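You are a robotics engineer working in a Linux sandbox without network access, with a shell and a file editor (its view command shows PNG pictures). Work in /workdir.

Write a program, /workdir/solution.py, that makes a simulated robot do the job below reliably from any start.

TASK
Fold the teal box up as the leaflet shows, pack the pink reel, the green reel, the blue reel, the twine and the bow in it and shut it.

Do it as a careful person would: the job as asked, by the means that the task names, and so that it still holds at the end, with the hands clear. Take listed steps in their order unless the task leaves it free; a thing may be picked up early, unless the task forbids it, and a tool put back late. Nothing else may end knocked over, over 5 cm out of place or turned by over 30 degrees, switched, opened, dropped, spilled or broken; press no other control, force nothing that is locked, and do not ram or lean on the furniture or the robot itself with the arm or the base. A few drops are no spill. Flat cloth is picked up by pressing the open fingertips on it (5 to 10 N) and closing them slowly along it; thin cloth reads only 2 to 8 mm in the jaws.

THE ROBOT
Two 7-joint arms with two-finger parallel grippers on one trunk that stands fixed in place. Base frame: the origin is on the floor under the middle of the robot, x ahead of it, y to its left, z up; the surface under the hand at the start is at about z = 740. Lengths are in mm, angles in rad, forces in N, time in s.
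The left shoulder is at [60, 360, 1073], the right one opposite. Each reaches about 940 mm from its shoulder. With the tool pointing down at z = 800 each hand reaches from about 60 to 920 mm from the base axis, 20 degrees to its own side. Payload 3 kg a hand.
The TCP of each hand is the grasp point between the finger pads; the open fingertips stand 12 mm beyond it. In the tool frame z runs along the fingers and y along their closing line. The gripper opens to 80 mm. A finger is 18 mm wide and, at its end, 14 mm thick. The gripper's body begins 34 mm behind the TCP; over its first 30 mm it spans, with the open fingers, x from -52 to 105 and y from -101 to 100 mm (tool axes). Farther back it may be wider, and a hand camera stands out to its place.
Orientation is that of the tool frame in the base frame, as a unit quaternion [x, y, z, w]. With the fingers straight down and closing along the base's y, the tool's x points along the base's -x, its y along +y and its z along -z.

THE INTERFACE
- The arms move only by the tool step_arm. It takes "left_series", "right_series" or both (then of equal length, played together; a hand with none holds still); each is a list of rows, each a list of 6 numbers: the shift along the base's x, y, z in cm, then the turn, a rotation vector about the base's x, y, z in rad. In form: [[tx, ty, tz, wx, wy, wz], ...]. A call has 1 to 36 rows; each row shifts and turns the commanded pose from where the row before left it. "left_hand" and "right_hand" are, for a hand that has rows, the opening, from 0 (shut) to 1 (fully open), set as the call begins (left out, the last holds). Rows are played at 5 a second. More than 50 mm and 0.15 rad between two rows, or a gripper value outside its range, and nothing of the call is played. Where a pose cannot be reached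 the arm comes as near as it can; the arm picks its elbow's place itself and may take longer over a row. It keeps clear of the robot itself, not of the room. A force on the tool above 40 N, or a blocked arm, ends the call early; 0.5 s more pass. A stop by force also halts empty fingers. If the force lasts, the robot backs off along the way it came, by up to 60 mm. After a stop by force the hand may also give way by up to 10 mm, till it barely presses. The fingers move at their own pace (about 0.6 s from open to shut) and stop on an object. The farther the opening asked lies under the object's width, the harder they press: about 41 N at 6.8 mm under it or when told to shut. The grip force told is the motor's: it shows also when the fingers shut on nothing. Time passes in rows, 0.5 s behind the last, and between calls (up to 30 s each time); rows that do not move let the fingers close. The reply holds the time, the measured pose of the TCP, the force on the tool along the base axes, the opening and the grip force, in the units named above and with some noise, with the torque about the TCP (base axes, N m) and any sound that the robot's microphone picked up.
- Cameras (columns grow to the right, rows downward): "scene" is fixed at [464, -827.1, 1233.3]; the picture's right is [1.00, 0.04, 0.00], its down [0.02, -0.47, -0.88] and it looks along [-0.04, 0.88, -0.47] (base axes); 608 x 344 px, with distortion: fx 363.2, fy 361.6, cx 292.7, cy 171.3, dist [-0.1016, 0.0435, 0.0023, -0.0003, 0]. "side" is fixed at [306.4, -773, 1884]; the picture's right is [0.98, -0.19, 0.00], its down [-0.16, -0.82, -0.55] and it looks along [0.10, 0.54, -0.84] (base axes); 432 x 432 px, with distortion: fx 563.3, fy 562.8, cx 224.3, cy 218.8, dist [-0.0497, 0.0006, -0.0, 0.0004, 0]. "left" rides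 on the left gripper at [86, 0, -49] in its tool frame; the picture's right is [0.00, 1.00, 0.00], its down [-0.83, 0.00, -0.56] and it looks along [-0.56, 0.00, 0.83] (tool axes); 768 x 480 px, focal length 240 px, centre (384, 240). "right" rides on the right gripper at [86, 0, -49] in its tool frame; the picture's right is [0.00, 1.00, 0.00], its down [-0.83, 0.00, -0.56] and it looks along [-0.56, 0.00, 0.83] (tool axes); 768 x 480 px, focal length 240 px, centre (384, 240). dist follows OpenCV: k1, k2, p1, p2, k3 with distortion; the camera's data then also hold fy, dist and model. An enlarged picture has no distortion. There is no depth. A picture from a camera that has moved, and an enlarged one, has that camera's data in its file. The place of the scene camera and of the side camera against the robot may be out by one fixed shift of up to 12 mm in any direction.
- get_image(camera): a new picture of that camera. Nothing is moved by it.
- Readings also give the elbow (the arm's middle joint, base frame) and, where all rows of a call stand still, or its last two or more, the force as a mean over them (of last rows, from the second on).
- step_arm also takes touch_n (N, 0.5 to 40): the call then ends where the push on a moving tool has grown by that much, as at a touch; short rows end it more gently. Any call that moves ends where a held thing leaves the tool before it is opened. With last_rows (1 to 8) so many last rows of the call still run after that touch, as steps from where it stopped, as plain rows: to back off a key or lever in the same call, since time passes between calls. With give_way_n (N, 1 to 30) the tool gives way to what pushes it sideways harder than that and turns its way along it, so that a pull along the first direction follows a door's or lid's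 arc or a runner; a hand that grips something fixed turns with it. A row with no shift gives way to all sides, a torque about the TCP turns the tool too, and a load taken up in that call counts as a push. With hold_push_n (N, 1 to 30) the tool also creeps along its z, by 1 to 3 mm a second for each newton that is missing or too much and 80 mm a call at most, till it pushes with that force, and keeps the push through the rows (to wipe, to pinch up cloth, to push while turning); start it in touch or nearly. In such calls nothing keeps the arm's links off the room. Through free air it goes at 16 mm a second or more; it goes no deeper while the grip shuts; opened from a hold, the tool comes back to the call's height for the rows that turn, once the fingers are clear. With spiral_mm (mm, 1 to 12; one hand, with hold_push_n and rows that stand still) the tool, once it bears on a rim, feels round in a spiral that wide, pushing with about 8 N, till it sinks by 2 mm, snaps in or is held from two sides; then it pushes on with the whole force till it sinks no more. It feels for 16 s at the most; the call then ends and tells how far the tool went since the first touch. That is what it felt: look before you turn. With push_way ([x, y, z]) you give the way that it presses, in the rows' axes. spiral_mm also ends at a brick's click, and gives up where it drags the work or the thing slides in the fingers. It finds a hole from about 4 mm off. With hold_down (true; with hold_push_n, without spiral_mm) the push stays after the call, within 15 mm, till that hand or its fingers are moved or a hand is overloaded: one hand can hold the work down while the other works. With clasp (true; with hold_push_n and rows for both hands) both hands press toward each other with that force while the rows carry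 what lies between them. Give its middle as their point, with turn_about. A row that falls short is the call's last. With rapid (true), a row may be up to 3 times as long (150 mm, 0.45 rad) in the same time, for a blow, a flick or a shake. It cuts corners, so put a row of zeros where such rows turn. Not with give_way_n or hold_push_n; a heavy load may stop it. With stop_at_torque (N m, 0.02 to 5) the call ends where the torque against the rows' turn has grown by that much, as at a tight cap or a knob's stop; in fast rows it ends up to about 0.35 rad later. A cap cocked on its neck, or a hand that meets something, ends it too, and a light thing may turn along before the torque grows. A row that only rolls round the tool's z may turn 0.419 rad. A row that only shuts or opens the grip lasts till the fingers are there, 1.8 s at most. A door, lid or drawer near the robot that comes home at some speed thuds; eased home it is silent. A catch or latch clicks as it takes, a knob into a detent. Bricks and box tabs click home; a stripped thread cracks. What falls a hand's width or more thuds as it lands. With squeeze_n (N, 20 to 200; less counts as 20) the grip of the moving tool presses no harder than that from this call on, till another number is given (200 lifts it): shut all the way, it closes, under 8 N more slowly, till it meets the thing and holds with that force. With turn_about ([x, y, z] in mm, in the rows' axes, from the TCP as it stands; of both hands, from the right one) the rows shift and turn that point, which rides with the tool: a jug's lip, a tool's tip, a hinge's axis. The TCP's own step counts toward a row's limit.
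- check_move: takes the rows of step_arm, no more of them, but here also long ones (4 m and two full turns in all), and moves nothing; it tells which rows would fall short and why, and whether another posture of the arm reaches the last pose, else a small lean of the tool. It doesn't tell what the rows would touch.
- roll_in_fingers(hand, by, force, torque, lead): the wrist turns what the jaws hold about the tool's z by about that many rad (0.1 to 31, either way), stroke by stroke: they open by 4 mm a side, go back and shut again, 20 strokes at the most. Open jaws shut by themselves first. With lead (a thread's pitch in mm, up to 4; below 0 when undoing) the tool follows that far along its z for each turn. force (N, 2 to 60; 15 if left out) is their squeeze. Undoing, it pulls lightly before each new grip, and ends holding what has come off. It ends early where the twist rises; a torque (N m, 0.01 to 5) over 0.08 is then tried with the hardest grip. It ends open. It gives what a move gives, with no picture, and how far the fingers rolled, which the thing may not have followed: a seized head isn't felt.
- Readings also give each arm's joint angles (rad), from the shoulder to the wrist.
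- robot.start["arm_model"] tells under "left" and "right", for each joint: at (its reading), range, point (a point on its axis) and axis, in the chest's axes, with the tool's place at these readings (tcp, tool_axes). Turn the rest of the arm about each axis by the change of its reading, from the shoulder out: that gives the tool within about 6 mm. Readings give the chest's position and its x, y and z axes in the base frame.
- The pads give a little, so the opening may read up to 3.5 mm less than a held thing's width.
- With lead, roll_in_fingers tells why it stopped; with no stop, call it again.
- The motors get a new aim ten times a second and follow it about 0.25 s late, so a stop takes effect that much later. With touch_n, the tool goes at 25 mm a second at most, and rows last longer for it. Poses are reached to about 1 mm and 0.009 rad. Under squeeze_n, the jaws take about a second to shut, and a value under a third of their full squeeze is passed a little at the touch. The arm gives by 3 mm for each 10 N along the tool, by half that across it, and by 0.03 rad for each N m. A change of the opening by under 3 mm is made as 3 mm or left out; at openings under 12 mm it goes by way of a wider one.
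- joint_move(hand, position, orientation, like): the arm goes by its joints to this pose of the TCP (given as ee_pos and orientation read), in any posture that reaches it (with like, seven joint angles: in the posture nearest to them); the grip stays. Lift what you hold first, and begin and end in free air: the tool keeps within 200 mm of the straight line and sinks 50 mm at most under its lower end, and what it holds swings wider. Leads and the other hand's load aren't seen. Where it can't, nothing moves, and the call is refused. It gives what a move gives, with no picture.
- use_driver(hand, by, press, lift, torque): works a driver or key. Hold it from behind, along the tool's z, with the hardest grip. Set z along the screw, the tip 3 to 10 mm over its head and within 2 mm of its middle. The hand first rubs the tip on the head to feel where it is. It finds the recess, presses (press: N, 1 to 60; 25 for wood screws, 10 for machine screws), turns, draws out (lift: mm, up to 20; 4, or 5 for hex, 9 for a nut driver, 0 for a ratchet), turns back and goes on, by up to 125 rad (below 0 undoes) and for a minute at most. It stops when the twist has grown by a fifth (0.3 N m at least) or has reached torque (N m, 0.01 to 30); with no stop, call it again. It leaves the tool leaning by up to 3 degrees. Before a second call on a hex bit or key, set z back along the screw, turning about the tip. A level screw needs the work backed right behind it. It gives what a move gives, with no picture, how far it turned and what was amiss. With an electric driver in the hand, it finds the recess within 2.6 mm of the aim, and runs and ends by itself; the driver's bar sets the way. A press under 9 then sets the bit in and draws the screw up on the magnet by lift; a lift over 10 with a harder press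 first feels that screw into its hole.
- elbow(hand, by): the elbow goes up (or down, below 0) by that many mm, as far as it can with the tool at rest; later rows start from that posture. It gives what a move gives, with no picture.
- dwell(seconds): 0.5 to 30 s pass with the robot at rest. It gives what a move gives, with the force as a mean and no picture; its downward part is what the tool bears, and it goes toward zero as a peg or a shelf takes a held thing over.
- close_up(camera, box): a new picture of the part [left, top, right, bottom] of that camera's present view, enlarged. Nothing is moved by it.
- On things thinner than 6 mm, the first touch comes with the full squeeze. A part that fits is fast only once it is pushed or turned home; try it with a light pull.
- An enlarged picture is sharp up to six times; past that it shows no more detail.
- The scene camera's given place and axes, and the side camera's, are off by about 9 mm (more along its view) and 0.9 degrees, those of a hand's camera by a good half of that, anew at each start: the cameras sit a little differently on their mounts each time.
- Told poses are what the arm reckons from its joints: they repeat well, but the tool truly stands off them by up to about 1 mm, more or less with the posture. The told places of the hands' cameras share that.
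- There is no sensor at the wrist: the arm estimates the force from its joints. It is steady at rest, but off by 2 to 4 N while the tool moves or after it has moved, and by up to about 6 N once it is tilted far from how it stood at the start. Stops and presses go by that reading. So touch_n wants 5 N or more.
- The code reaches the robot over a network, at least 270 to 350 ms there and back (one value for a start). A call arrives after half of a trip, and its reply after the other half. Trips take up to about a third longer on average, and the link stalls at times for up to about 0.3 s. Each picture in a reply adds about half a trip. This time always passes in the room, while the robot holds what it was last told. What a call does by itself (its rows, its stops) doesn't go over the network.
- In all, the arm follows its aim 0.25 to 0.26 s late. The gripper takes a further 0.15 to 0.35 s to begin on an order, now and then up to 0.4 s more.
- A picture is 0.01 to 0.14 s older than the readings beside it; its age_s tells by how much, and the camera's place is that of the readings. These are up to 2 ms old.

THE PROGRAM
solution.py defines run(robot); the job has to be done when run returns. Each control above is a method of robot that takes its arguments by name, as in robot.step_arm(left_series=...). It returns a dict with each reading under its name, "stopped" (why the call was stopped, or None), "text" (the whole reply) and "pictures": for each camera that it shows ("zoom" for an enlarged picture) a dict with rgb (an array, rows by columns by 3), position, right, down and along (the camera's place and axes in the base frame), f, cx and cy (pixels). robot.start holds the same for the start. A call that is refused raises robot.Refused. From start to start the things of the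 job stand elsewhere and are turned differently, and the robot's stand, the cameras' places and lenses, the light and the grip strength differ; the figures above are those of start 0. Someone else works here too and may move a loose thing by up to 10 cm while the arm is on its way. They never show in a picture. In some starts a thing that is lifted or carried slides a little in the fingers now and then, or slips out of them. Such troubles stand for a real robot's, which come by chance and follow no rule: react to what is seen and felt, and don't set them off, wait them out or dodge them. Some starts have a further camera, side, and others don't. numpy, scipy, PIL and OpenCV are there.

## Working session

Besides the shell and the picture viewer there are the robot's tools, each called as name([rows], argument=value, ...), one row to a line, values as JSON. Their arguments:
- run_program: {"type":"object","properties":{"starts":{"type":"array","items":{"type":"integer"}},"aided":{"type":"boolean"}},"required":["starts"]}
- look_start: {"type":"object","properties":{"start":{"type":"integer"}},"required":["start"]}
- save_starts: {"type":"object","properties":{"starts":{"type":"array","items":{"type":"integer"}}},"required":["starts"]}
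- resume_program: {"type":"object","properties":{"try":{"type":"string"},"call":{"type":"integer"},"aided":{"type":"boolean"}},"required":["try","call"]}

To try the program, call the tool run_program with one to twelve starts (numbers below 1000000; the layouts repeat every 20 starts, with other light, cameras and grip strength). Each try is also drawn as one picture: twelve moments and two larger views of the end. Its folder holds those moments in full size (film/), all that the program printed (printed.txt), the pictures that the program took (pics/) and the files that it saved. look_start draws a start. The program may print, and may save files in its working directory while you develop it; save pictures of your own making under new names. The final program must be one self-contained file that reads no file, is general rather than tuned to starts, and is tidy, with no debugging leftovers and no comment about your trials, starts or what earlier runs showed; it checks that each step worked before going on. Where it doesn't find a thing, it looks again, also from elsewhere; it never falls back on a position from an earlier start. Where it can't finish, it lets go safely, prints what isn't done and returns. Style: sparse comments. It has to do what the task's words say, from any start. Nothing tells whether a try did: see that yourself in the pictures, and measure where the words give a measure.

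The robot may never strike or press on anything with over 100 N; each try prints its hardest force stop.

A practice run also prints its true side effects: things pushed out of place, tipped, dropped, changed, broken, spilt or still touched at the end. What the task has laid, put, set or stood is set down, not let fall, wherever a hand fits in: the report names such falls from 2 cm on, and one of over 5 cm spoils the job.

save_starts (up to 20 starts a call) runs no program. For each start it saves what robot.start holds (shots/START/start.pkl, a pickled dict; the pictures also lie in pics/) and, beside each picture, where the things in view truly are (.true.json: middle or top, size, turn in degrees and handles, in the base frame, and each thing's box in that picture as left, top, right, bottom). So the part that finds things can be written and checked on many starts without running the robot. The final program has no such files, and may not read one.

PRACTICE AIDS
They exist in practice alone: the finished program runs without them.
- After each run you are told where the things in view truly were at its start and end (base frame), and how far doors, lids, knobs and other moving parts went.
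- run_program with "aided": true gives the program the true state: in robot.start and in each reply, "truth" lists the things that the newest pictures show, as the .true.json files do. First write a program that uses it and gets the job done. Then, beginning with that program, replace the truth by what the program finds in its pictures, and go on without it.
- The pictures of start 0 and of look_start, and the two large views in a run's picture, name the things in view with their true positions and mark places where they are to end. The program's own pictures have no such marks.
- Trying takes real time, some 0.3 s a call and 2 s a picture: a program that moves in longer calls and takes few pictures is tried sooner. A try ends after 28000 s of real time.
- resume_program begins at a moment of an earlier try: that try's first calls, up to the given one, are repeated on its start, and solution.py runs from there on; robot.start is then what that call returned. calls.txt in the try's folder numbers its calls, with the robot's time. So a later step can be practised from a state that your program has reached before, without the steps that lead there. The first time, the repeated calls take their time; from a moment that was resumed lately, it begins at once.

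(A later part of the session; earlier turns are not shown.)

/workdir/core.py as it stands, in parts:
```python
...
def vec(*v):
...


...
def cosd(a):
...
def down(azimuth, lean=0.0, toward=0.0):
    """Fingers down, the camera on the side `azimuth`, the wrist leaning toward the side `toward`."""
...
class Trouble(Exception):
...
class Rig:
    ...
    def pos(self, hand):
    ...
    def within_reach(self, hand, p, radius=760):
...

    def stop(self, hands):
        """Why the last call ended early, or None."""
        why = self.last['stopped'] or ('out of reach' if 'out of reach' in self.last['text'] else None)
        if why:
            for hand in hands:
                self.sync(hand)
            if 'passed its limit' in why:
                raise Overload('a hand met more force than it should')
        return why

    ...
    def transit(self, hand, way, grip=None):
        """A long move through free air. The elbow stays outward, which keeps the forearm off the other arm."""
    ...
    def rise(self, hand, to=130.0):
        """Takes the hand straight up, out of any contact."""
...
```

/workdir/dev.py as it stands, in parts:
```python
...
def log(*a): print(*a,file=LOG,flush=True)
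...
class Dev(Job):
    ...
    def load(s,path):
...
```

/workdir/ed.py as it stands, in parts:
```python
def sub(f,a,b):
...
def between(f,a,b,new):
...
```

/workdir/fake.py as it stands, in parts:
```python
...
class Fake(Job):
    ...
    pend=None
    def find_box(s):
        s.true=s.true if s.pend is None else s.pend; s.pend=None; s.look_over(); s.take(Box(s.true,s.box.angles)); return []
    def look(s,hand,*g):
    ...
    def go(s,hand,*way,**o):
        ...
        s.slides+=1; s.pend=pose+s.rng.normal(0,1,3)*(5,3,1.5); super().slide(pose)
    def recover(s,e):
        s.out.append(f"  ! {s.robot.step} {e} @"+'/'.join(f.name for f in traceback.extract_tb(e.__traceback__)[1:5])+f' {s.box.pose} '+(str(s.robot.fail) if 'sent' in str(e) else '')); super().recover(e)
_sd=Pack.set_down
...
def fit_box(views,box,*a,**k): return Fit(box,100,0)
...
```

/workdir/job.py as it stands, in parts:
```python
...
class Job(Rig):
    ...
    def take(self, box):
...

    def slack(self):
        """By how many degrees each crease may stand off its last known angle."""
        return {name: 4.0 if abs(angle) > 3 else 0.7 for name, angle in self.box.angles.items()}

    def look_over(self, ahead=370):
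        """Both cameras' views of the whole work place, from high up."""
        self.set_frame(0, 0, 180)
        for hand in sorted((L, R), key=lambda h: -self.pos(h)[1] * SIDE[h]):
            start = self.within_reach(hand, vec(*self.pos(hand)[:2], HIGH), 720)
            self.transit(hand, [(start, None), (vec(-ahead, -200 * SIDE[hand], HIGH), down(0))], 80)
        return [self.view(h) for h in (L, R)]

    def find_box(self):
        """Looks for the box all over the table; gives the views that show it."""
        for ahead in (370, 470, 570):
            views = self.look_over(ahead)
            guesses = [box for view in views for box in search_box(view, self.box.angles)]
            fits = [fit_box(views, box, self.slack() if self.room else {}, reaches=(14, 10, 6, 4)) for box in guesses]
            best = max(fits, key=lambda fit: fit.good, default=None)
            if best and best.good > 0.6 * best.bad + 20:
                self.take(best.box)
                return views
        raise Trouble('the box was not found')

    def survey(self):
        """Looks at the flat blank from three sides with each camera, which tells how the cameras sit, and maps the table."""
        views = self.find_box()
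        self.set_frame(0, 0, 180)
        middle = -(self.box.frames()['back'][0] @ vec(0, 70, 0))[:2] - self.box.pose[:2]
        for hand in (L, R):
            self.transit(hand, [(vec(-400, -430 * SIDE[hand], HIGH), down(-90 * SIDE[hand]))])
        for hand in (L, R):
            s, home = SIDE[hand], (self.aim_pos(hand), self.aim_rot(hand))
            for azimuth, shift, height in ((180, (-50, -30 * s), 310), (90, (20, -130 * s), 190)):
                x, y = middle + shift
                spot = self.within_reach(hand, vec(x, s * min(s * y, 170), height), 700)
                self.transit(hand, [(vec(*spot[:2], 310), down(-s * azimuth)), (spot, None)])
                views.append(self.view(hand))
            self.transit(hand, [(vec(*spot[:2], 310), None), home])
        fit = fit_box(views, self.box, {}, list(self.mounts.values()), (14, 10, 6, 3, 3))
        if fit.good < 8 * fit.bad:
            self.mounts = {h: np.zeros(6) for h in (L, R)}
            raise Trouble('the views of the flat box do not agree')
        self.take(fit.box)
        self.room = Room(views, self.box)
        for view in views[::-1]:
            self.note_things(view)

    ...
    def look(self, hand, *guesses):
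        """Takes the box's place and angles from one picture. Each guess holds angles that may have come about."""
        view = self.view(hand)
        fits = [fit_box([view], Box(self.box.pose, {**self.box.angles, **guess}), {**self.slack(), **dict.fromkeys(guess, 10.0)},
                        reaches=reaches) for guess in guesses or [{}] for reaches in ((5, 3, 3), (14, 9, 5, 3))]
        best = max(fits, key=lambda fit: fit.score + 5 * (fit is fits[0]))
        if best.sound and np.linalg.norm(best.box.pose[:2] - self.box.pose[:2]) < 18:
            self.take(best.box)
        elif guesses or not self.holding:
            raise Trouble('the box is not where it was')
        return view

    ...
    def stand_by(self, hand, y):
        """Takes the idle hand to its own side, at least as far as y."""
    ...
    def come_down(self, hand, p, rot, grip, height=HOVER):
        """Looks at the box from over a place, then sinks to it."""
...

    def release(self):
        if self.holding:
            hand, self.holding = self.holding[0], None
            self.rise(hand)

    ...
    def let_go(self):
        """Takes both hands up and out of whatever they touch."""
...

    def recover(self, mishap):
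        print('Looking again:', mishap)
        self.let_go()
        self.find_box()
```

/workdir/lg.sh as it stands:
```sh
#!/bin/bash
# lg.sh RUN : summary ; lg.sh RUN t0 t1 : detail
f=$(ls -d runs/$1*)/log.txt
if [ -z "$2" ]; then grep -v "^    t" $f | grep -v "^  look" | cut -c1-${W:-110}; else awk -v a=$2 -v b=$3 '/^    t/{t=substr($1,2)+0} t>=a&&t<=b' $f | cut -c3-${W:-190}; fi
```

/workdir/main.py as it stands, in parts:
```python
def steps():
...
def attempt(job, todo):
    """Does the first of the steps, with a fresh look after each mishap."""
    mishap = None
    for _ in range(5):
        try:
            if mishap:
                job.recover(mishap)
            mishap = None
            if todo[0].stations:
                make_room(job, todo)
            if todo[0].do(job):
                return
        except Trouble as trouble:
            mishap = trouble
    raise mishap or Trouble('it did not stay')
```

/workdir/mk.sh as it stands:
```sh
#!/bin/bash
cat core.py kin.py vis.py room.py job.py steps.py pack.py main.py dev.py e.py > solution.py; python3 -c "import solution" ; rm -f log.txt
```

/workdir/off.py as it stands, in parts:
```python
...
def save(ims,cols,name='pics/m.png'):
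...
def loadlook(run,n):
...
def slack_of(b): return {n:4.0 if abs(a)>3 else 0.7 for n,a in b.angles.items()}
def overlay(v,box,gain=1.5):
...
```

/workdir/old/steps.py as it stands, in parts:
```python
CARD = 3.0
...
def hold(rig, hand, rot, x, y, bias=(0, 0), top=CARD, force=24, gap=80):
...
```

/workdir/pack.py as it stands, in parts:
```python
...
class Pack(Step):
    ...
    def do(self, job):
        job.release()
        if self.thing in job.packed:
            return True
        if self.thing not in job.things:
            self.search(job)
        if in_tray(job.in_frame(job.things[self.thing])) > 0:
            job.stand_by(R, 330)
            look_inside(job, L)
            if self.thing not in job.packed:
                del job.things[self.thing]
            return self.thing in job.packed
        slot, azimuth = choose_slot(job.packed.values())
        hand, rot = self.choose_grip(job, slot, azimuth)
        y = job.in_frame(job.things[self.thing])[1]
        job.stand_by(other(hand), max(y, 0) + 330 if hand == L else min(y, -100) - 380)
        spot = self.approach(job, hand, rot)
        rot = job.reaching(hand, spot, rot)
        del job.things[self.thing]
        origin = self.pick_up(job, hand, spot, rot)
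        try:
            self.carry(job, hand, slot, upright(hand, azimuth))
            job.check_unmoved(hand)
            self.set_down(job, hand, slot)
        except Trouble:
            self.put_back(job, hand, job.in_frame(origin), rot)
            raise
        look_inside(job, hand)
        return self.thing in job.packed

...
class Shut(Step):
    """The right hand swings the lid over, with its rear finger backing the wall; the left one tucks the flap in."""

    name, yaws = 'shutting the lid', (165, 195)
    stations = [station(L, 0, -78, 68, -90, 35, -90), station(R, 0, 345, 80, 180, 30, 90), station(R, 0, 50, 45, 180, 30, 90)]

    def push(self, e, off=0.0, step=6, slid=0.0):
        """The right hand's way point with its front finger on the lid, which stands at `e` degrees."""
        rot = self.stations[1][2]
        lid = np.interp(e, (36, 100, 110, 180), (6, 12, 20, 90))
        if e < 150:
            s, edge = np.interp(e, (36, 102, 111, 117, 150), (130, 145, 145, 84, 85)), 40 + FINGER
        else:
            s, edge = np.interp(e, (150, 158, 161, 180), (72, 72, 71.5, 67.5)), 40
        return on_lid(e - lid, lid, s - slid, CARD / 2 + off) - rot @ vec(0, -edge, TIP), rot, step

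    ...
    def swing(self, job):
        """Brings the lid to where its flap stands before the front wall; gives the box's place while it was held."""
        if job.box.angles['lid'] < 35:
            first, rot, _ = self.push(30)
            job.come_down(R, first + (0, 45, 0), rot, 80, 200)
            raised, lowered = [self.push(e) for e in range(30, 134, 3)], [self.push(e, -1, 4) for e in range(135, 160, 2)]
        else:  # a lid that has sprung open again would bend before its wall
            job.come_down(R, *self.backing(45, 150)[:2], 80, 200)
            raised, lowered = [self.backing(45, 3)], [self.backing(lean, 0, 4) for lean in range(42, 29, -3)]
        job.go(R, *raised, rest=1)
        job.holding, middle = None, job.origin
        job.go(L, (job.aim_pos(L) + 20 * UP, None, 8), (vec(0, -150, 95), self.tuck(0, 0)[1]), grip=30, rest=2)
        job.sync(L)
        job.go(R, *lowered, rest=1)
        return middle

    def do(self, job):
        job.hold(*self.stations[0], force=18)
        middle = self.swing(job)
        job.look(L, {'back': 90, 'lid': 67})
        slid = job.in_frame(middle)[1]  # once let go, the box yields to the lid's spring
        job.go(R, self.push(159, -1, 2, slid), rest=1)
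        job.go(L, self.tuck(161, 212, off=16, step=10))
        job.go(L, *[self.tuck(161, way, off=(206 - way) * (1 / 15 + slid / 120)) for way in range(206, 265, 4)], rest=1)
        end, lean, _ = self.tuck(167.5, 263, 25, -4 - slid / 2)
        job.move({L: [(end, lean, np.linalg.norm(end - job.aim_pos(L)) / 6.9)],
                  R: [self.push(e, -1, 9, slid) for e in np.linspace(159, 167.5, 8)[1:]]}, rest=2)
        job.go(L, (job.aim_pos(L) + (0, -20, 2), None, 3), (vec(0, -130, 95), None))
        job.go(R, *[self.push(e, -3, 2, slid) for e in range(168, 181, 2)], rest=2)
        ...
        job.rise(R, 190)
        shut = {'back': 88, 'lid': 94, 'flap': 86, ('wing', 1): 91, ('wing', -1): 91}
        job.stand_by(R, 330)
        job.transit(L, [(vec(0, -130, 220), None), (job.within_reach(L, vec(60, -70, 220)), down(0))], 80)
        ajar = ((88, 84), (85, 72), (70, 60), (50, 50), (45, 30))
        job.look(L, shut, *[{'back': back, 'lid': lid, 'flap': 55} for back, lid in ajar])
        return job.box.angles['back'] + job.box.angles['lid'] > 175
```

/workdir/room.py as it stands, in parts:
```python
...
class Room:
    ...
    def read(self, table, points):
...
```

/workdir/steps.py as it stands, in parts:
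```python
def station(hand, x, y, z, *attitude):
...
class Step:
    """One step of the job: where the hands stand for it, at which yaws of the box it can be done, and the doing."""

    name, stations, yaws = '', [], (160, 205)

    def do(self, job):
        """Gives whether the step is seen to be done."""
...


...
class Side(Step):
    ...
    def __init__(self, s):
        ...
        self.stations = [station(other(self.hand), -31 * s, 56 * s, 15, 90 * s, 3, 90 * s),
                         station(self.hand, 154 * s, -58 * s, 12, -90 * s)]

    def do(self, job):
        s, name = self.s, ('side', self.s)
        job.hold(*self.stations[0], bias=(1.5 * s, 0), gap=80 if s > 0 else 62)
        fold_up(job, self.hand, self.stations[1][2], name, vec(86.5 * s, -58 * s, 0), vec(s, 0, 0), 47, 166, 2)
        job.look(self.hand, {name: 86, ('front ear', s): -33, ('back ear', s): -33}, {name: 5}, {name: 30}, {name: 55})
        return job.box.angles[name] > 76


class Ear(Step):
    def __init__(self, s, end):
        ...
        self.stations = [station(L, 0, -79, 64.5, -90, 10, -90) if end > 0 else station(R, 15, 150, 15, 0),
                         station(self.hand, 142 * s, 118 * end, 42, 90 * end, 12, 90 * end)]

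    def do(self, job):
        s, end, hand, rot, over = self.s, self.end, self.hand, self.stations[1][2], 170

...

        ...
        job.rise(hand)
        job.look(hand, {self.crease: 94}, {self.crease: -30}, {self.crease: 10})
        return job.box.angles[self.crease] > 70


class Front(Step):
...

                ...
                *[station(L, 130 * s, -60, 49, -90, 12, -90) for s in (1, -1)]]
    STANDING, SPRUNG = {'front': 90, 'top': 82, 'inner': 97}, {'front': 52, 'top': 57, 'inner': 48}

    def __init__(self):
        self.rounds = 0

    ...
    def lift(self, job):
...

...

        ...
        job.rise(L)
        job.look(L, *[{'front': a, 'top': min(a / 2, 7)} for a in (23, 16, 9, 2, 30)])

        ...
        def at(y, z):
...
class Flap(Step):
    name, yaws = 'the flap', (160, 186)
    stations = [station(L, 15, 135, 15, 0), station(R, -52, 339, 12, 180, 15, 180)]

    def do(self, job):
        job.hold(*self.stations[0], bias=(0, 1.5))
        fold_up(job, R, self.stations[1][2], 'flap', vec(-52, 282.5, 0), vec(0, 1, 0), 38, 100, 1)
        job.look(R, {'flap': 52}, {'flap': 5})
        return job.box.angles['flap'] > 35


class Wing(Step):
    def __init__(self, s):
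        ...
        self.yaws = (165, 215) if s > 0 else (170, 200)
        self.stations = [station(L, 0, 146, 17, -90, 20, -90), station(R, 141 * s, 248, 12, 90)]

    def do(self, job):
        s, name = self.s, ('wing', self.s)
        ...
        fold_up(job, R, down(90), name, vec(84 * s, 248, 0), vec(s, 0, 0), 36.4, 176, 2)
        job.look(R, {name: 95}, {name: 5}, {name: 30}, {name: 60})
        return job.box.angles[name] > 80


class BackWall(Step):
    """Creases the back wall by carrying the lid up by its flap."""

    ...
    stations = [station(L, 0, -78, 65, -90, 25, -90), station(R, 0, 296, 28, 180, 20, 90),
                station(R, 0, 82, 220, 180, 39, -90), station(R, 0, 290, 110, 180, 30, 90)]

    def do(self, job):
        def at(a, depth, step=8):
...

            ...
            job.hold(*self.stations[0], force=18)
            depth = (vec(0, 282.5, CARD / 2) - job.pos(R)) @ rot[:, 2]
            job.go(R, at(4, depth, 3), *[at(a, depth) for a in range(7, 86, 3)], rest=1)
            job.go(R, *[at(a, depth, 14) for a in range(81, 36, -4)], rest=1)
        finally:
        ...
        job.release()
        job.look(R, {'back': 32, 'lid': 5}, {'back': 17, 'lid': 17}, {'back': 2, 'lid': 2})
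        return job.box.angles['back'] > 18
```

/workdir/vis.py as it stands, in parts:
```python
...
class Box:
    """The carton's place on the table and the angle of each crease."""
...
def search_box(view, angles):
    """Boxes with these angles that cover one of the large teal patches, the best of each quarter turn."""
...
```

```bash
cd /workdir && cat > p.py <<'EOF'
from ed import *
# job
between('job.py','    def find_box(self):','    def survey(self):','''    def find_box(self, *guesses):
        """Looks for the box all over the table; gives the views that show it. Each guess holds angles that may have come about."""
        for ahead in (370, 470, 570):
            views = self.look_over(ahead)
            fits = [fit_box(views, box, self.slack(guess) if self.room else {}, reaches=(14, 10, 6, 4))
                    for guess in ({}, *guesses) for view in views for box in search_box(view, {**self.box.angles, **guess})
                    if not self.room or cosd(box.pose[2] - self.box.pose[2]) > 0.5]
            best = max(fits, key=lambda fit: fit.score, default=None)
            if best and best.good > 0.6 * best.bad + 20:
                self.take(best.box)
                if self.room:
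                    self.take(fit_box(views, self.box, self.slack(), reaches=(8, 5, 3)).box)
                return views
        raise Trouble('the box was not found')

''')
between('job.py','    def slack(self):','    def look_over','''    def slack(self, doubtful=()):
        """By how many degrees each crease may stand off its last known angle."""
        return {name: 10.0 if name in doubtful else 4.0 if abs(angle) > 3 else 0.7 for name, angle in self.box.angles.items()}

''')
sub('job.py',"""        fits = [fit_box([view], Box(self.box.pose, {**self.box.angles, **guess}), {**self.slack(), **dict.fromkeys(guess, 10.0)},
                        reaches=reaches) for guess in guesses or [{}] for reaches in ((5, 3, 3), (14, 9, 5, 3))]""",
"""        fits = [fit_box([view], Box(self.box.pose, {**self.box.angles, **guess}), self.slack(guess), reaches=reaches)
                for guess in guesses or [{}] for reaches in ((5, 3, 3), (14, 9, 5, 3))]""")
sub('job.py',"""    def recover(self, mishap):
        print('Looking again:', mishap)
        self.let_go()
        self.find_box()""","""    def recover(self, mishap, guesses):
        print('Looking again:', mishap)
        self.let_go()
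        self.find_box(*guesses)""")
sub('job.py',"""    def release(self):""","""    def stop(self, hands):
        why = super().stop(hands)
        if self.holding and self.pos(self.holding[0])[2] < self.holding[3] - 10:
            raise Trouble('the holding hand slipped off')
        return why

    def release(self):""")
sub('main.py','job.recover(mishap)','job.recover(mishap, todo[0].outcomes)')
sub('dev.py',"""    def find_box(s):
        old=s.box.pose.copy(); r=super().find_box()""","""    def find_box(s,*g):
        old=s.box.pose.copy(); r=super().find_box(*g)""")
sub('dev.py',"def recover(s,e):","def recover(s,e,gs):")
sub('dev.py',"super().recover(e)","super().recover(e,gs)")
# steps
sub('steps.py','''    """One step of the job: where the hands stand for it, at which yaws of the box it can be done, and the doing."""

    name, stations, yaws = '', [], (160, 205)''','''    """One step of the job: where the hands stand for it, at which yaws of the box it can be done,
    at which angles it may leave the creases (the wanted ones first), and the doing."""

    name, stations, yaws, outcomes = '', [], (160, 205), []''')
sub('steps.py',"""                         station(self.hand, 154 * s, -58 * s, 12, -90 * s)]
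""","""                         station(self.hand, 154 * s, -58 * s, 12, -90 * s)]
        self.outcomes = [{('side', s): a, ('front ear', s): ear, ('back ear', s): ear}
                         for a, ear in ((86, -33), (55, 0), (30, 0), (5, 0))]
""")
sub('steps.py',"job.look(self.hand, {name: 86, ('front ear', s): -33, ('back ear', s): -33}, {name: 5}, {name: 30}, {name: 55})","job.look(self.hand, *self.outcomes)")
sub('steps.py',"""                         station(self.hand, 142 * s, 118 * end, 42, 90 * end, 12, 90 * end)]
""","""                         station(self.hand, 142 * s, 118 * end, 42, 90 * end, 12, 90 * end)]
        self.outcomes = [{self.crease: a} for a in (94, 50, 10, -30)]
""")
sub('steps.py',"job.look(hand, {self.crease: 94}, {self.crease: -30}, {self.crease: 10})","job.look(hand, *self.outcomes)")
sub('steps.py',"""    STANDING, SPRUNG = {'front': 90, 'top': 82, 'inner': 97}, {'front': 52, 'top': 57, 'inner': 48}
""","""    STANDING, SPRUNG = {'front': 90, 'top': 82, 'inner': 97}, {'front': 52, 'top': 57, 'inner': 48}
    RISEN = [{'front': a, 'top': min(a / 2, 7), 'inner': 0} for a in (23, 16, 9, 2, 30)]
    outcomes = [STANDING, SPRUNG, {'front': 48, 'top': 12, 'inner': 0}, *RISEN]
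""")
sub('steps.py',"job.look(L, *[{'front': a, 'top': min(a / 2, 7)} for a in (23, 16, 9, 2, 30)])","job.look(L, *self.RISEN)")
sub('steps.py',"""station(R, -52, 339, 12, 180, 15, 180)]
""","""station(R, -52, 339, 12, 180, 15, 180)]
    outcomes = [{'flap': a} for a in (52, 28, 5)]
""")
sub('steps.py',"job.look(R, {'flap': 52}, {'flap': 5})","job.look(R, *self.outcomes)")
sub('steps.py',"""station(R, 141 * s, 248, 12, 90)]
""","""station(R, 141 * s, 248, 12, 90)]
        self.outcomes = [{('wing', s): a} for a in (95, 60, 30, 5)]
""")
sub('steps.py',"job.look(R, {name: 95}, {name: 5}, {name: 30}, {name: 60})","job.look(R, *self.outcomes)")
sub('steps.py',"""station(R, 0, 290, 110, 180, 30, 90)]
""","""station(R, 0, 290, 110, 180, 30, 90)]
    outcomes = [{'back': back, 'lid': lid} for back, lid in ((27, 5), (12, 12), (2, 2))]
""")
sub('steps.py',"job.look(R, {'back': 32, 'lid': 5}, {'back': 17, 'lid': 17}, {'back': 2, 'lid': 2})","job.look(R, *self.outcomes)")
# shut
sub('pack.py',"""    stations = [station(L, 0, -78, 68, -90, 35, -90), station(R, 0, 345, 80, 180, 30, 90), station(R, 0, 50, 45, 180, 30, 90)]
""","""    stations = [station(L, 0, -81, 68, -90, 35, -90), station(R, 0, 345, 58, 180, 30, 90), station(R, 0, 50, 45, 180, 30, 90)]
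    outcomes = [{'back': 88, 'lid': 94, 'flap': 86, ('wing', 1): 91, ('wing', -1): 91},
                *[{'back': back, 'lid': lid, 'flap': 55}
                  for back, lid in ((88, 84), (85, 72), (70, 60), (50, 50), (45, 30), (45, 8), (27, 5))]]
""")
sub('pack.py',"(130, 145, 145, 84, 85)","(140, 145, 145, 84, 85)")
sub('pack.py',"""        if job.box.angles['lid'] < 35:
            first, rot, _ = self.push(30)
            job.come_down(R, first + (0, 45, 0), rot, 80, 200)
            raised, lowered = [self.push(e) for e in range(30, 134, 3)], [self.push(e, -1, 4) for e in range(135, 160, 2)]
""","""        wall, lid = job.box.angles['back'], job.box.angles['lid']
        if lid < 35:
            lowest = np.clip(wall + 0.77 * lid - 5, 22, 45)
            first, rot, _ = self.push(lowest)
            job.come_down(R, first + (0, 40, 0), rot, 80, 200)
            job.go(R, *[self.push(e) for e in np.linspace(lowest, 102, 25)])
            raised, lowered = [self.push(e) for e in range(105, 134, 3)], [self.push(e, -1, 4) for e in range(135, 160, 2)]
""")
between('pack.py',"        shut = {'back': 88","        job.stand_by(R, 330)\n        job.transit(L, [(vec(0, -130, 220)","")
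sub('pack.py',"""        ajar = ((88, 84), (85, 72), (70, 60), (50, 50), (45, 30))
        job.look(L, shut, *[{'back': back, 'lid': lid, 'flap': 55} for back, lid in ajar])
""","""        job.look(L, *self.outcomes)
""")
EOF
cat ed.py; python3 p.py; tail -32 pack.py; grep -n "find_box\|recover\|def stop\|holding" fake.py
```

```text
def sub(f,a,b):
    s=open(f).read(); assert s.count(a)==1,(f,s.count(a),a); open(f,'w').write(s.replace(a,b))
def between(f,a,b,new):
    s=open(f).read(); i=s.index(a); j=s.index(b,i); open(f,'w').write(s[:i]+new+s[j:])
            job.come_down(R, first + (0, 40, 0), rot, 80, 200)
            job.go(R, *[self.push(e) for e in np.linspace(lowest, 102, 25)])
            raised, lowered = [self.push(e) for e in range(105, 134, 3)], [self.push(e, -1, 4) for e in range(135, 160, 2)]
        else:  # a lid that has sprung open again would bend before its wall
            job.come_down(R, *self.backing(45, 150)[:2], 80, 200)
            raised, lowered = [self.backing(45, 3)], [self.backing(lean, 0, 4) for lean in range(42, 29, -3)]
        job.go(R, *raised, rest=1)
        job.holding, middle = None, job.origin
        job.go(L, (job.aim_pos(L) + 20 * UP, None, 8), (vec(0, -150, 95), self.tuck(0, 0)[1]), grip=30, rest=2)
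        job.sync(L)
        job.go(R, *lowered, rest=1)
        return middle

    def do(self, job):
        job.hold(*self.stations[0], force=18)
        middle = self.swing(job)
        job.look(L, {'back': 90, 'lid': 67})
        slid = job.in_frame(middle)[1]  # once let go, the box yields to the lid's spring
        job.go(R, self.push(159, -1, 2, slid), rest=1)
        job.go(L, self.tuck(161, 212, off=16, step=10))
        job.go(L, *[self.tuck(161, way, off=(206 - way) * (1 / 15 + slid / 120)) for way in range(206, 265, 4)], rest=1)
        end, lean, _ = self.tuck(167.5, 263, 25, -4 - slid / 2)
        job.move({L: [(end, lean, np.linalg.norm(end - job.aim_pos(L)) / 6.9)],
                  R: [self.push(e, -1, 9, slid) for e in np.linspace(159, 167.5, 8)[1:]]}, rest=2)
        job.go(L, (job.aim_pos(L) + (0, -20, 2), None, 3), (vec(0, -130, 95), None))
        job.go(R, *[self.push(e, -3, 2, slid) for e in range(168, 181, 2)], rest=2)
        job.go(R, (job.aim_pos(R) + (0, 4, 0), None, 2), (job.aim_pos(R) + (0, 6, 25), None, 3), rest=4)
        job.rise(R, 190)
        job.stand_by(R, 330)
        job.transit(L, [(vec(0, -130, 220), None), (job.within_reach(L, vec(60, -70, 220)), down(0))], 80)
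        job.look(L, *self.outcomes)
        return job.box.angles['back'] + job.box.angles['lid'] > 175
55:    def find_box(s):
70:    def recover(s,e):
71:        s.out.append(f"  ! {s.robot.step} {e} @"+'/'.join(f.name for f in traceback.extract_tb(e.__traceback__)[1:5])+f' {s.box.pose} '+(str(s.robot.fail) if 'sent' in str(e) else '')); super().recover(e)
88:                if seed and k and j.rng.random()<0.3: j.let_go(); j.find_box()
```

```bash
cd /workdir && cat > p.py <<'EOF'
from ed import *
between('pack.py',"    def do(self, job):\n        job.hold(*self.stations[0], force=18)\n        middle","        job.hold(*self.stations[0], force=18)\n        middle",'''    def is_shut(self, job):
        job.stand_by(R, 330)
        job.transit(L, [(vec(0, -130, 220), None), (job.within_reach(L, vec(60, -70, 220)), down(0))], 80)
        job.look(L, *self.outcomes)
        return job.box.angles['back'] + job.box.angles['lid'] > 175

    def do(self, job):
        if job.box.angles['back'] > 80 and self.is_shut(job):
            return True
''')
s=open('pack.py').read(); i=s.index("        job.rise(R, 190)\n"); open('pack.py','w').write(s[:i]+"        job.rise(R, 190)\n        return self.is_shut(job)\n")
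sub('steps.py',"""        job.release()
        job.stand_by(L, -150)
        _, pinch, rot = self.stations[1]
        job.come_down(R, pinch, rot, 36)
""","""        first = self.rise(job)
        if first > 23:
            return True
        job.release()
        job.stand_by(L, -150)
        pinch, rot, _ = at(first, 28.2)
        pinch[1] += 4.4 - first / 7
        job.come_down(R, pinch, rot, 36)
""")
sub('steps.py',"""            depth = (vec(0, 282.5, CARD / 2) - job.pos(R)) @ rot[:, 2]
            job.go(R, at(4, depth, 3), *[at(a, depth) for a in range(7, 86, 3)], rest=1)
""","""            depth = (at(first, 0)[0] - job.pos(R)) @ rot[:, 2]
            job.go(R, at(first + 4, depth, 3), *[at(a, depth) for a in np.linspace(first + 7, 86, 27)], rest=1)
""")
sub('steps.py',"return job.box.angles['back'] > 18","return lid_rise(job.box) > 23")
sub('steps.py',"first = self.rise(job)","first = lid_rise(job.box)")
sub('steps.py',"class BackWall(Step):",'''def lid_rise(box):
    """The angle at which the lid's far end stands, seen from the back wall's crease."""
    return box.angles['back'] + 0.77 * box.angles['lid']


class BackWall(Step):''')
sub('pack.py',"""        wall, lid = job.box.angles['back'], job.box.angles['lid']
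        if lid < 35:
            lowest = np.clip(wall + 0.77 * lid - 5, 22, 45)
""","""        if job.box.angles['lid'] < 35:
            lowest = np.clip(lid_rise(job.box) - 5, 22, 45)
""")
sub('fake.py','def find_box(s):','def find_box(s,*g):')
sub('fake.py','def recover(s,e):','def recover(s,e,gs):')
sub('fake.py','super().recover(e)','super().recover(e,gs)')
EOF
python3 p.py; tail -42 steps.py; for d in runs/079_*; do python3 - $d <<'EOF'
import pickle,sys,os
a=pickle.load(open(sys.argv[1]+'/state_10.pkl','rb'))[1]; print(round(a['back'],1),round(a['lid'],1),round(a['back']+0.765*a['lid'],1),end=' | ')
EOF
done
cat > t22.py <<'EOF'
from off import *
for f in ('job','steps','pack','main'): exec(open(f'/workdir/{f}.py').read())
import re
from multiprocessing import Pool
class J(Job):
    def __init__(s,views,box): s.v,s.box,s.room=views,box,True
    def look_over(s,a): return s.v
def sn(k): return k if isinstance(k,str) else ''.join(w[0] for w in k[0].split())+('+' if k[1]>0 else '-')
def one(a):
    run,n,step,prev=a
    (v0,b),(v1,_)=loadlook(run,n-1),loadlook(run,n); t=time.time()
    st=steps()[step+1-prev]
    if prev: b.angles=pickle.load(open(f'runs/{run}/state_{step-1}.pkl','rb'))[1]
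    j=J([v0,v1],b)
    try: j.find_box(*st.outcomes)
    except Trouble as e: return f'{run} v{n} {st.name} {e}'
    T=[t for v in (v0,v1) for t in v.truth if t['name']=='teal box'][0]
    return f"{run[9:]} v{n} {'after' if prev else 'before'} {st.name} err{np.round(j.box.pose[:2]-T['centre'][:2])} "+' '.join(f"{sn(k)}={j.box.angles[k]:.0f}" for k in (st.outcomes or [{}])[0])+f" {time.time()-t:.0f}s"
jobs=[]
for d in sorted(glob.glob('runs/079_*')):
    step=-1
    for l in open(d+'/log.txt'):
        if l.startswith('STEP'): step=int(l.split()[1])
        m=re.match(r'  find v(\d+)',l)
        if m and step>=0 and (step==16 or len(jobs)<36): jobs+=[(d[5:],int(m[1]),step,p) for p in (0,1) if step-p>=0 and not(p and step==16)]
jobs.append(('079_start130',75,16,0))
with Pool(2) as p:
    for r in p.map(one,jobs): print(r)
EOF
echo; timeout 570 python3 t22.py
```

```text
    """The angle at which the lid's far end stands, seen from the back wall's crease."""
    return box.angles['back'] + 0.77 * box.angles['lid']


class BackWall(Step):
    """Creases the back wall by carrying the lid up by its flap."""

    name, yaws = 'the back wall', (165, 195)
    stations = [station(L, 0, -78, 65, -90, 25, -90), station(R, 0, 296, 28, 180, 20, 90),
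                station(R, 0, 82, 220, 180, 39, -90), station(R, 0, 290, 110, 180, 30, 90)]
    outcomes = [{'back': back, 'lid': lid} for back, lid in ((27, 5), (12, 12), (2, 2))]

    def do(self, job):
        def at(a, depth, step=8):
            rot = down(180, np.interp(a, (0, 25, 85), (-20, -5, 39)), -90)
            reach = np.interp(a, (0, 20), (200.5, 198.5))
            return vec(0, 81.5 + reach * cosd(a), CARD / 2 + reach * sind(a)) - depth * rot[:, 2], rot, step

        first = lid_rise(job.box)
        if first > 23:
            return True
        job.release()
        job.stand_by(L, -150)
        pinch, rot, _ = at(first, 28.2)
        pinch[1] += 4.4 - first / 7
        job.come_down(R, pinch, rot, 36)
        try:
            job.go(R, (pinch + 4 * UP, rot, 1.5), grip=0, rest=4)
            if job.width(R) < 1:
                raise Trouble('the flap was not gripped')
            job.box.angles['flap'] += 18
            job.hold(*self.stations[0], force=18)
            depth = (at(first, 0)[0] - job.pos(R)) @ rot[:, 2]
            job.go(R, at(first + 4, depth, 3), *[at(a, depth) for a in np.linspace(first + 7, 86, 27)], rest=1)
            job.go(R, *[at(a, depth, 14) for a in range(81, 36, -4)], rest=1)
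        finally:
            job.box.angles['flap'] = 52
            job.go(R, (job.aim_pos(R), None), grip=40, rest=4)
        job.go(R, (job.aim_pos(R) - 70 * job.aim_rot(R)[:, 2], None, 10), (vec(0, 170, 240), down(180)), rest=1)
        job.release()
        job.look(R, *self.outcomes)
        return lid_rise(job.box) > 23
0.3 -0.2 0.1 | 0.1 -0.2 0.0 | 0.2 -0.0 0.2 | 0.2 -0.1 0.2 | 0.2 -0.2 0.0 | 0.1 -0.2 -0.0 | 0.1 -0.1 -0.0 | 0.2 -0.1 0.2 | 0.3 -0.0 0.3 | 
120 v8 before the near side err[-1. -1.] s+=0 fe+=0 be+=0 5s
120 v20 before the far front ear err[-1. -1.] fe-=-37 5s
120 v20 after the near front ear err[-1. -1.] fe+=94 5s
120 v38 before the flap err[ 1. -1.] flap=2 3s
120 v38 after the near back ear err[ 1. -1.] be+=2 4s
128 v14 before the near front ear err[ 4. -2.] fe+=-42 5s
128 v14 after the far side err[ 3. -2.] s-=89 fe-=-31 be-=-36 5s
128 v32 before the near back ear err[-0. -1.] be+=-35 5s
128 v32 after the far back ear err[-0. -1.] be-=94 5s
128 v44 before the near wing err[-1. -1.] w+=0 5s
128 v44 after the far wing err[-1. -1.] w-=91 5s
128 v48 before the near wing err[-0. -1.] w+=1 5s
128 v48 after the far wing err[-0. -1.] w-=92 5s
130 v19 before the front wall err[-0. -0.] front=0 top=1 inner=0 9s
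130 v19 after the far front ear err[-0. -0.] fe-=94 5s
130 v32 before the near back ear err[-1. -2.] be+=-35 5s
130 v32 after the far back ear err[-1. -2.] be-=92 5s
130 v41 before the far wing err[-0. -1.] w-=-0 5s
130 v41 after the flap err[-0. -1.] flap=45 4s
131 v11 before the far side err[1. 0.] s-=-1 fe-=-0 be-=-0 5s
131 v11 after the near side err[1. 0.] s+=88 fe+=-34 be+=-33 5s
131 v32 before the near back ear err[1. 0.] be+=-32 5s
131 v32 after the far back ear err[1. 0.] be-=94 5s
131 v47 before the back wall err[1. 0.] back=0 lid=-0 4s
131 v47 after the near wing err[1. 0.] w+=96 5s
132 v8 before the near side err[1. 1.] s+=-0 fe+=0 be+=0 5s
132 v14 before the far side err[1. 1.] s-=-0 fe-=0 be-=1 5s
132 v14 after the near side err[1. 1.] s+=87 fe+=-35 be+=-34 5s
132 v35 before the near back ear err[1. 0.] be+=-34 5s
132 v35 after the far back ear err[1. 0.] be-=93 5s
132 v44 before the far wing err[ 8. -0.] w-=-0 5s
132 v44 after the flap err[ 8. -0.] flap=50 4s
132 v50 before the near wing err[ 1. -1.] w+=-0 5s
132 v50 after the far wing err[ 1. -1.] w-=94 5s
134 v8 before the near side err[-1. -0.] s+=4 fe+=-2 be+=-3 5s
134 v34 before the near back ear err[ 0. -1.] be+=-34 5s
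134 v34 after the far back ear err[ 0. -1.] be-=92 5s
134 v74 before shutting the lid err[-0. -1.] back=32 lid=36 flap=54 w+=93 w-=97 8s
134 v78 before shutting the lid err[ 0. -1.] back=17 lid=76 flap=61 w+=93 w-=97 8s
134 v81 before shutting the lid err[14. -7.] back=103 lid=92 flap=61 w+=84 w-=91 7s
134 v85 before shutting the lid err[ 0. -0.] back=17 lid=76 flap=54 w+=93 w-=95 8s
130 v75 before shutting the lid err[-0. -2.] back=33 lid=36 flap=54 w+=95 w-=98 8s
```

```bash
cd /workdir && sed -i 's/best = max(fits, key=lambda fit: fit.score, default=None)/best = max(fits, key=lambda fit: fit.good - 0.5 * fit.bad, default=None)/' job.py; python3 - <<'EOF'
from off import *
(v0,b),(v1,_)=loadlook('079_start132',43),loadlook('079_start132',44)
T=[t for v in (v0,v1) for t in v.truth if t['name']=='teal box']; print([(t['centre'],t['yaw'],t.get('tilt')) for t in T])
fits=[fit_box([v0,v1],bx,slack_of(b),reaches=(14,10,6,4)) for v in (v0,v1) for bx in search_box(v,b.angles)]
f=max(fits,key=lambda f:f.score); print(f.box.pose,f.good,f.bad,[(np.round(g.box.pose),g.good,g.bad) for g in fits])
g=fit_box([v0,v1],Box((*T[0]['centre'][:2],T[0]['yaw']),b.angles),slack_of(b),reaches=(5,3,3)); print(g.box.pose,g.good,g.bad)
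save([overlay(v0,f.box)[:400],overlay(v1,f.box)[:400]],1)
EOF
```

```text
[([411.0, -100.0, 742.0], -180.0, 0), ([411.0, -100.0, 742.0], -180.0, 0)]
[ 418.44 -100.05  178.67] 478 78 [(array([ 385., -302.,  344.]), np.int64(88), np.int64(427)), (array([ 400., -242.,  131.]), np.int64(36), np.int64(420)), (array([ 418., -100.,  179.]), np.int64(471), np.int64(77)), (array([ 384., -253.,  316.]), np.int64(22), np.int64(532)), (array([ 386., -298.,  344.]), np.int64(93), np.int64(459)), (array([ 516., -113.,  130.]), np.int64(7), np.int64(527)), (array([ 418., -100.,  179.]), np.int64(478), np.int64(78)), (array([ 353., -267.,  312.]), np.int64(19), np.int64(446))]
[ 412.15  -99.75 -180.1 ] 382 164
```

View /workdir/pics/m.png

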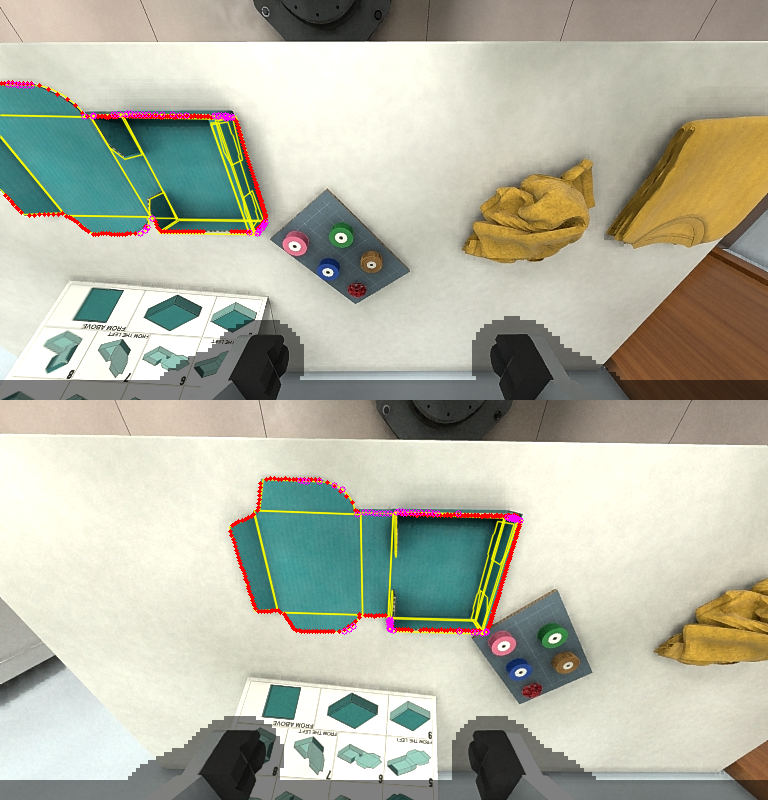

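```bash
cd /workdir && python3 - <<'EOF'
from off import *
(v0,b),(v1,_)=loadlook('079_start132',43),loadlook('079_start132',44)
print(v0.mount,v1.mount,[(t['name'],t['centre'],t.get('now')) for t in v1.truth if 'teal' in t['name']])
bx=Box((411,-100,180),b.angles)
save([cv2.resize(overlay(v1,bx,1.2)[50:260,210:560],None,fx=3,fy=3,interpolation=cv2.INTER_CUBIC)],1)
EOF
W=200 ./lg.sh 079_start132 845 915 | cut -c1-200 | tail -22
```

```text
  t845 hop l 4.1s sw36 e[0.0,-0.3,0.2] q[-0.0,0.8,1.0,1.9,-0.8,0.9,-0.5] 
  t848 transit L[88.0,-0.1,130.0] e[0.3,-0.1,0.0] F[0.1,0.2,0.1] g34 
look v42 l moved[-2.5,1.2,-0.0] err[-1.0,0.3,0.2] s+=89/88 be+=93/94 fe+=90/93 top=82/80 inner=97/97 front=89/90 flap=50/51 fe-=90/95
  t852 sink L[88.0,-0.4,41.9] e[0.3,-0.4,-0.1] F[-1.4,1.2,-0.6] g34 
  t855 go L[88.0,-0.3,42.1] e[0.3,-0.3,0.1] F[-1.7,1.3,-0.3] g3 
  t862 go L[234.9,41.7,42.2] e[0.2,-0.1,-0.3] F[-0.1,1.2,0.1] g3 
  t864 go L[234.9,41.7,42.2] e[0.2,-0.1,-0.3] F[-0.3,1.2,0.1] g34 
  t866 go L[235.1,41.3,130.0] e[0.5,-0.6,0.0] F[-0.5,-0.1,0.1] g34 
  t874 hop l 7.7s sw38 e[0.0,-0.3,0.3] q[-1.9,0.8,2.5,2.6,-0.5,1.3,0.9] 
  t876 transit L[-370.0,-200.2,350.4] e[0.0,-0.2,0.4] F[-0.8,0.8,0.5] g80 
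  t883 hop r 7.6s sw38 e[-0.4,-0.0,-0.1] q[-1.9,0.8,2.5,2.6,-0.5,1.3,0.9] 
  t885 transit R[-370.0,199.6,350.0] e[0.0,-0.4,0.0] F[-0.6,0.4,2.1] g80 
find v44 moved[-143.4,19.5,13.5] err[-7.4,-0.1,-1.3] be+=93/94 be-=93/93 s+=90/87 top=82/80 s-=89/92 inner=97/97
LID [418.4,-100.1,178.7]
  t897 hop r 8.0s sw38 e[-0.1,-0.3,0.6] q[-2.3,0.7,1.9,2.7,-0.9,0.9,-1.2] 
  t898 transit R[0.1,375.6,190.6] e[0.1,-0.4,0.6] F[-0.1,-1.0,2.5] g80 
  t905 hop l 7.5s sw34 e[-0.2,0.3,-0.1] q[0.3,0.9,0.8,1.8,-0.7,0.5,-0.2] 
  t907 transit L[-0.2,146.1,129.8] e[-0.2,0.1,-0.2] F[0.1,0.5,-1.3] g70 
look v45 l moved[-5.0,-0.7,1.0] err[-2.4,0.8,-0.3] be-=93/93 be+=93/93 flap=50/51 s-=89/92 s+=90/88
  t912 sink L[0.0,146.3,24.3] e[0.0,0.3,0.3] F[0.4,1.9,-0.2] g70 
  t915 go L[-0.3,145.9,17.9] e[0.0,0.0,0.0] F[0.4,1.9,0.4] g70 touchTraceback (most recent call last):
  File "<stdin>", line 3, in <module>
KeyError: 'centre'
```

View /workdir/pics/m.png

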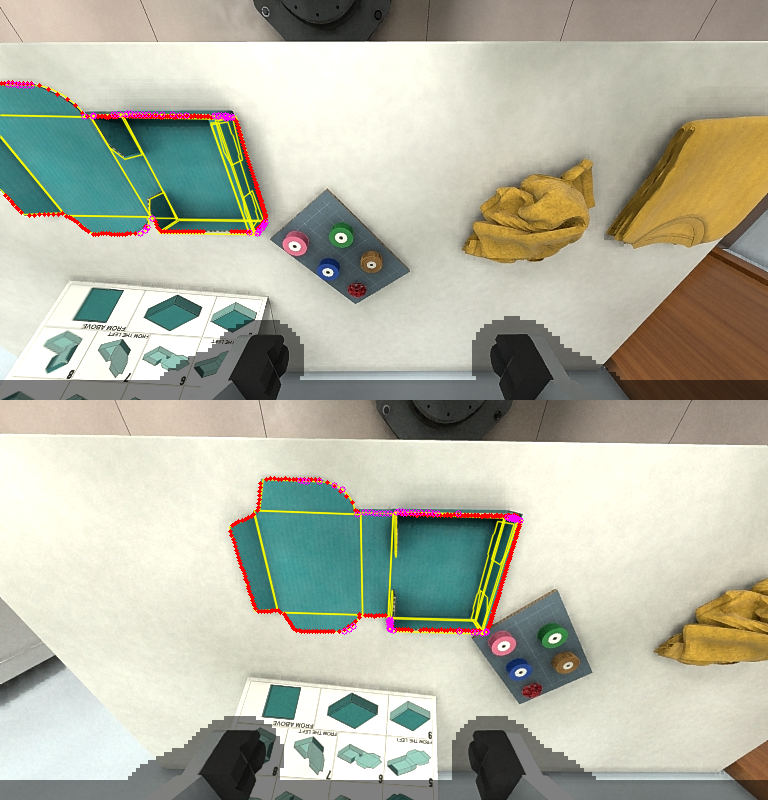

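```bash
cd /workdir && python3 - <<'EOF'
from off import *
(v0,b),(v1,_)=loadlook('079_start132',43),loadlook('079_start132',44)
print(v0.mount,v1.mount,[(t['name'][9:],t.get('centre'),t.get('now')) for t in v1.truth if 'teal' in t['name']])
bx=Box((411,-100,180),b.angles)
save([cv2.resize(overlay(v1,bx,1.2)[50:260,210:560],None,fx=3,fy=3,interpolation=cv2.INTER_CUBIC)],1)
EOF
```

```text
[-1.56 -2.83  6.75 -0.11 -0.05  0.17] [ 6.43 -0.72  7.34  0.16  0.33 -0.25] [('', [411.0, -100.0, 742.0], None), ('inside', None, None), ('right back ear', [351.0, -177.0, 765.0], 92.7), ('left back ear', [472.0, -177.0, 766.0], 92.8), ('right side', [325.0, -100.0, 765.0], 89.7), ('back wall', [411.0, -205.0, 742.0], -0.1), ('wall top', [411.0, -21.0, 789.0], 82.1), ('left side', [498.0, -100.0, 765.0], 88.8), ('lid', [411.0, -305.0, 741.0], 0.1), ('right lid wing', [311.0, -308.0, 742.0], 0.1), ('inner wall', [411.0, -25.0, 766.0], 97.0)]
```

View /workdir/pics/m.png

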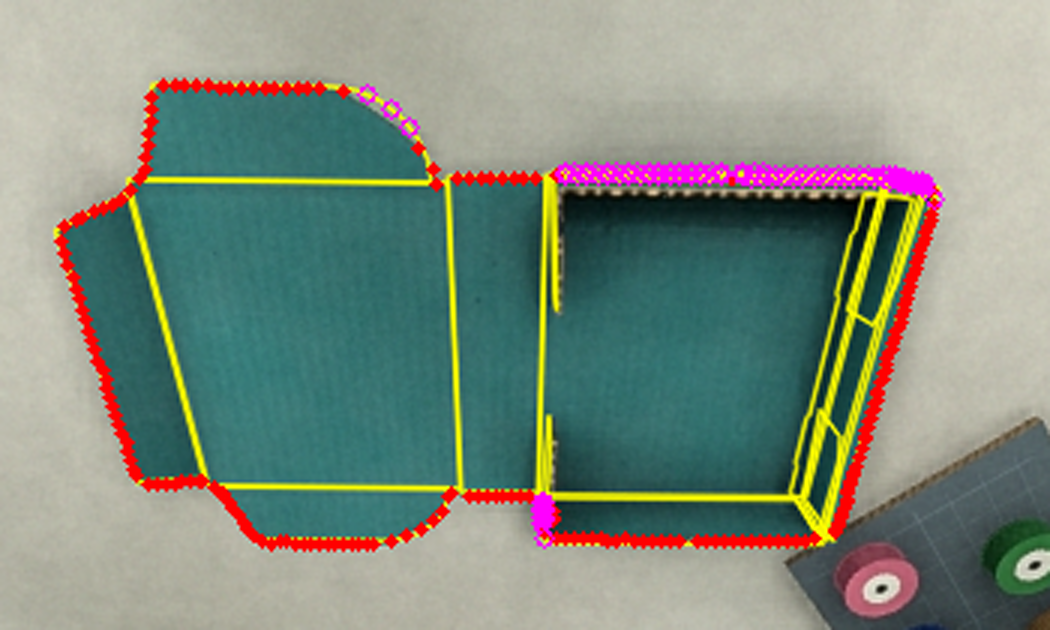

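```bash
cd /workdir && cat > e.py <<'EOF'
def main(g):
    aim=dict(g.aim); g.load('/workdir/runs/079_start134/state_16.pkl'); g.aim=aim; g.holding=None
    g.chunk=2; g.cam='left'; g.show=('back wall','lid','lid flap','wall top')
    log('RESULT',Shut().do(g))
EOF
./mk.sh
```

```text
(no output)
```

resume_program(try="079_start134", call=581, aided=true)

```text
start 134: the program ran to its end; ended at 1444 s after 106 calls; force stops 0; side effects: none; picture: runs/082_start134/film.png
truly, at the start (base frame, mm): teal box middle [537.0, -229.0, 741.0], turned 143.0 degrees; pink reel middle [498.0, 235.0, 757.0], turned 119.0 degrees; teal box inside top [536.0, -230.0, 743.0], turned 143.0 degrees; green reel middle [500.0, 144.0, 757.0], turned 119.0 degrees; blue reel middle [425.0, 194.0, 757.0], turned 119.0 degrees; twine middle [426.0, 104.0, 757.0], turned 119.0 degrees; bow middle [351.0, 154.0, 757.0], turned 119.0 degrees; gift wrap work board middle [444.0, 159.0, 744.0], turned 119.0 degrees; teal box front wall middle [600.0, -145.0, 741.0], turned to -0.0 degrees (shut 90.0, open 0.0); teal box left side middle [625.0, -296.0, 741.0], turned to 0.0 degrees (shut 90.0, open 0.0); teal box left front ear middle [689.0, -210.0, 741.0], turned to -0.0 degrees (shut 90.0, open 0.0); teal box wall top middle [617.0, -124.0, 741.0], turned to -0.0 degrees (shut 90.0, open 0.0); teal box inner wall middle [633.0, -103.0, 741.0], turned to 0.0 degrees (shut 90.0, open 0.0); box leaflet middle [838.0, -81.0, 873.0], turned -75.0 degrees; teal box back wall middle [473.0, -313.0, 741.0], turned to -0.0 degrees (shut 90.0, open 0.0); teal box right side middle [449.0, -163.0, 741.0], turned to 0.0 degrees (shut 90.0, open 0.0)
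truly, at the end (base frame, mm): teal box middle [545.0, -100.0, 741.0], turned 179.0 degrees; pink reel middle [510.0, -149.0, 752.0], turned 118.0 degrees; teal box inside top [545.0, -102.0, 743.0], turned 179.0 degrees; blue reel middle [491.0, -88.0, 752.0], turned 119.0 degrees; bow middle [544.0, -62.0, 752.0], turned 118.0 degrees; teal box wall top middle [546.0, -22.0, 789.0], turned to 82.7 degrees (shut 90.0, open 0.0); teal box lid middle [545.0, -107.0, 786.0], turned to 94.2 degrees (shut 90.0, open 0.0); teal box inner wall middle [546.0, -25.0, 766.0], turned to 96.3 degrees (shut 90.0, open 0.0); teal box front wall middle [546.0, -18.0, 765.0], turned to 89.4 degrees (shut 90.0, open 0.0); teal box lid flap middle [545.0, -30.0, 765.0], turned to 85.5 degrees (shut 90.0, open 0.0); teal box right lid wing middle [464.0, -104.0, 768.0], turned to 92.9 degrees (shut 90.0, open 0.0); teal box right side middle [458.0, -99.0, 765.0], turned to 89.5 degrees (shut 90.0, open 0.0); teal box right back ear middle [484.0, -178.0, 765.0], turned to 89.6 degrees (shut 90.0, open 0.0); teal box left side middle [631.0, -101.0, 765.0], turned to 89.5 degrees (shut 90.0, open 0.0); teal box back wall middle [544.0, -183.0, 765.0], turned to 87.4 degrees (shut 90.0, open 0.0); gift wrap work board middle [444.0, 159.0, 744.0], turned 119.0 degrees
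truly, parts that move: teal box front wall turns from 90 (shut) to 0 (open) degrees: -0 at the start, -0 to 89.5 on the way, 89.4 at the end; teal box left side turns from 90 (shut) to 0 (open) degrees: 0 at the start, 0 to 89.5 on the way, 89.5 at the end; teal box left front ear turns from 90 (shut) to 0 (open) degrees: -0 at the start, -0 to 89.6 on the way, 89.6 at the end; teal box wall top turns from 90 (shut) to 0 (open) degrees: -0 at the start, -0 to 82.7 on the way, 82.7 at the end; teal box inner wall turns from 90 (shut) to 0 (open) degrees: 0 at the start, 0 to 96.4 on the way, 96.3 at the end; teal box back wall turns from 90 (shut) to 0 (open) degrees: -0 at the start, -0 to 90.6 on the way, 87.4 at the end; teal box right side turns from 90 (shut) to 0 (open) degrees: 0 at the start, 0 to 89.5 on the way, 89.5 at the end; teal box lid flap turns from 90 (shut) to 0 (open) degrees: 50.3 at the start, 50.3 to 101.1 on the way, 85.5 at the end
DONE t1444
```

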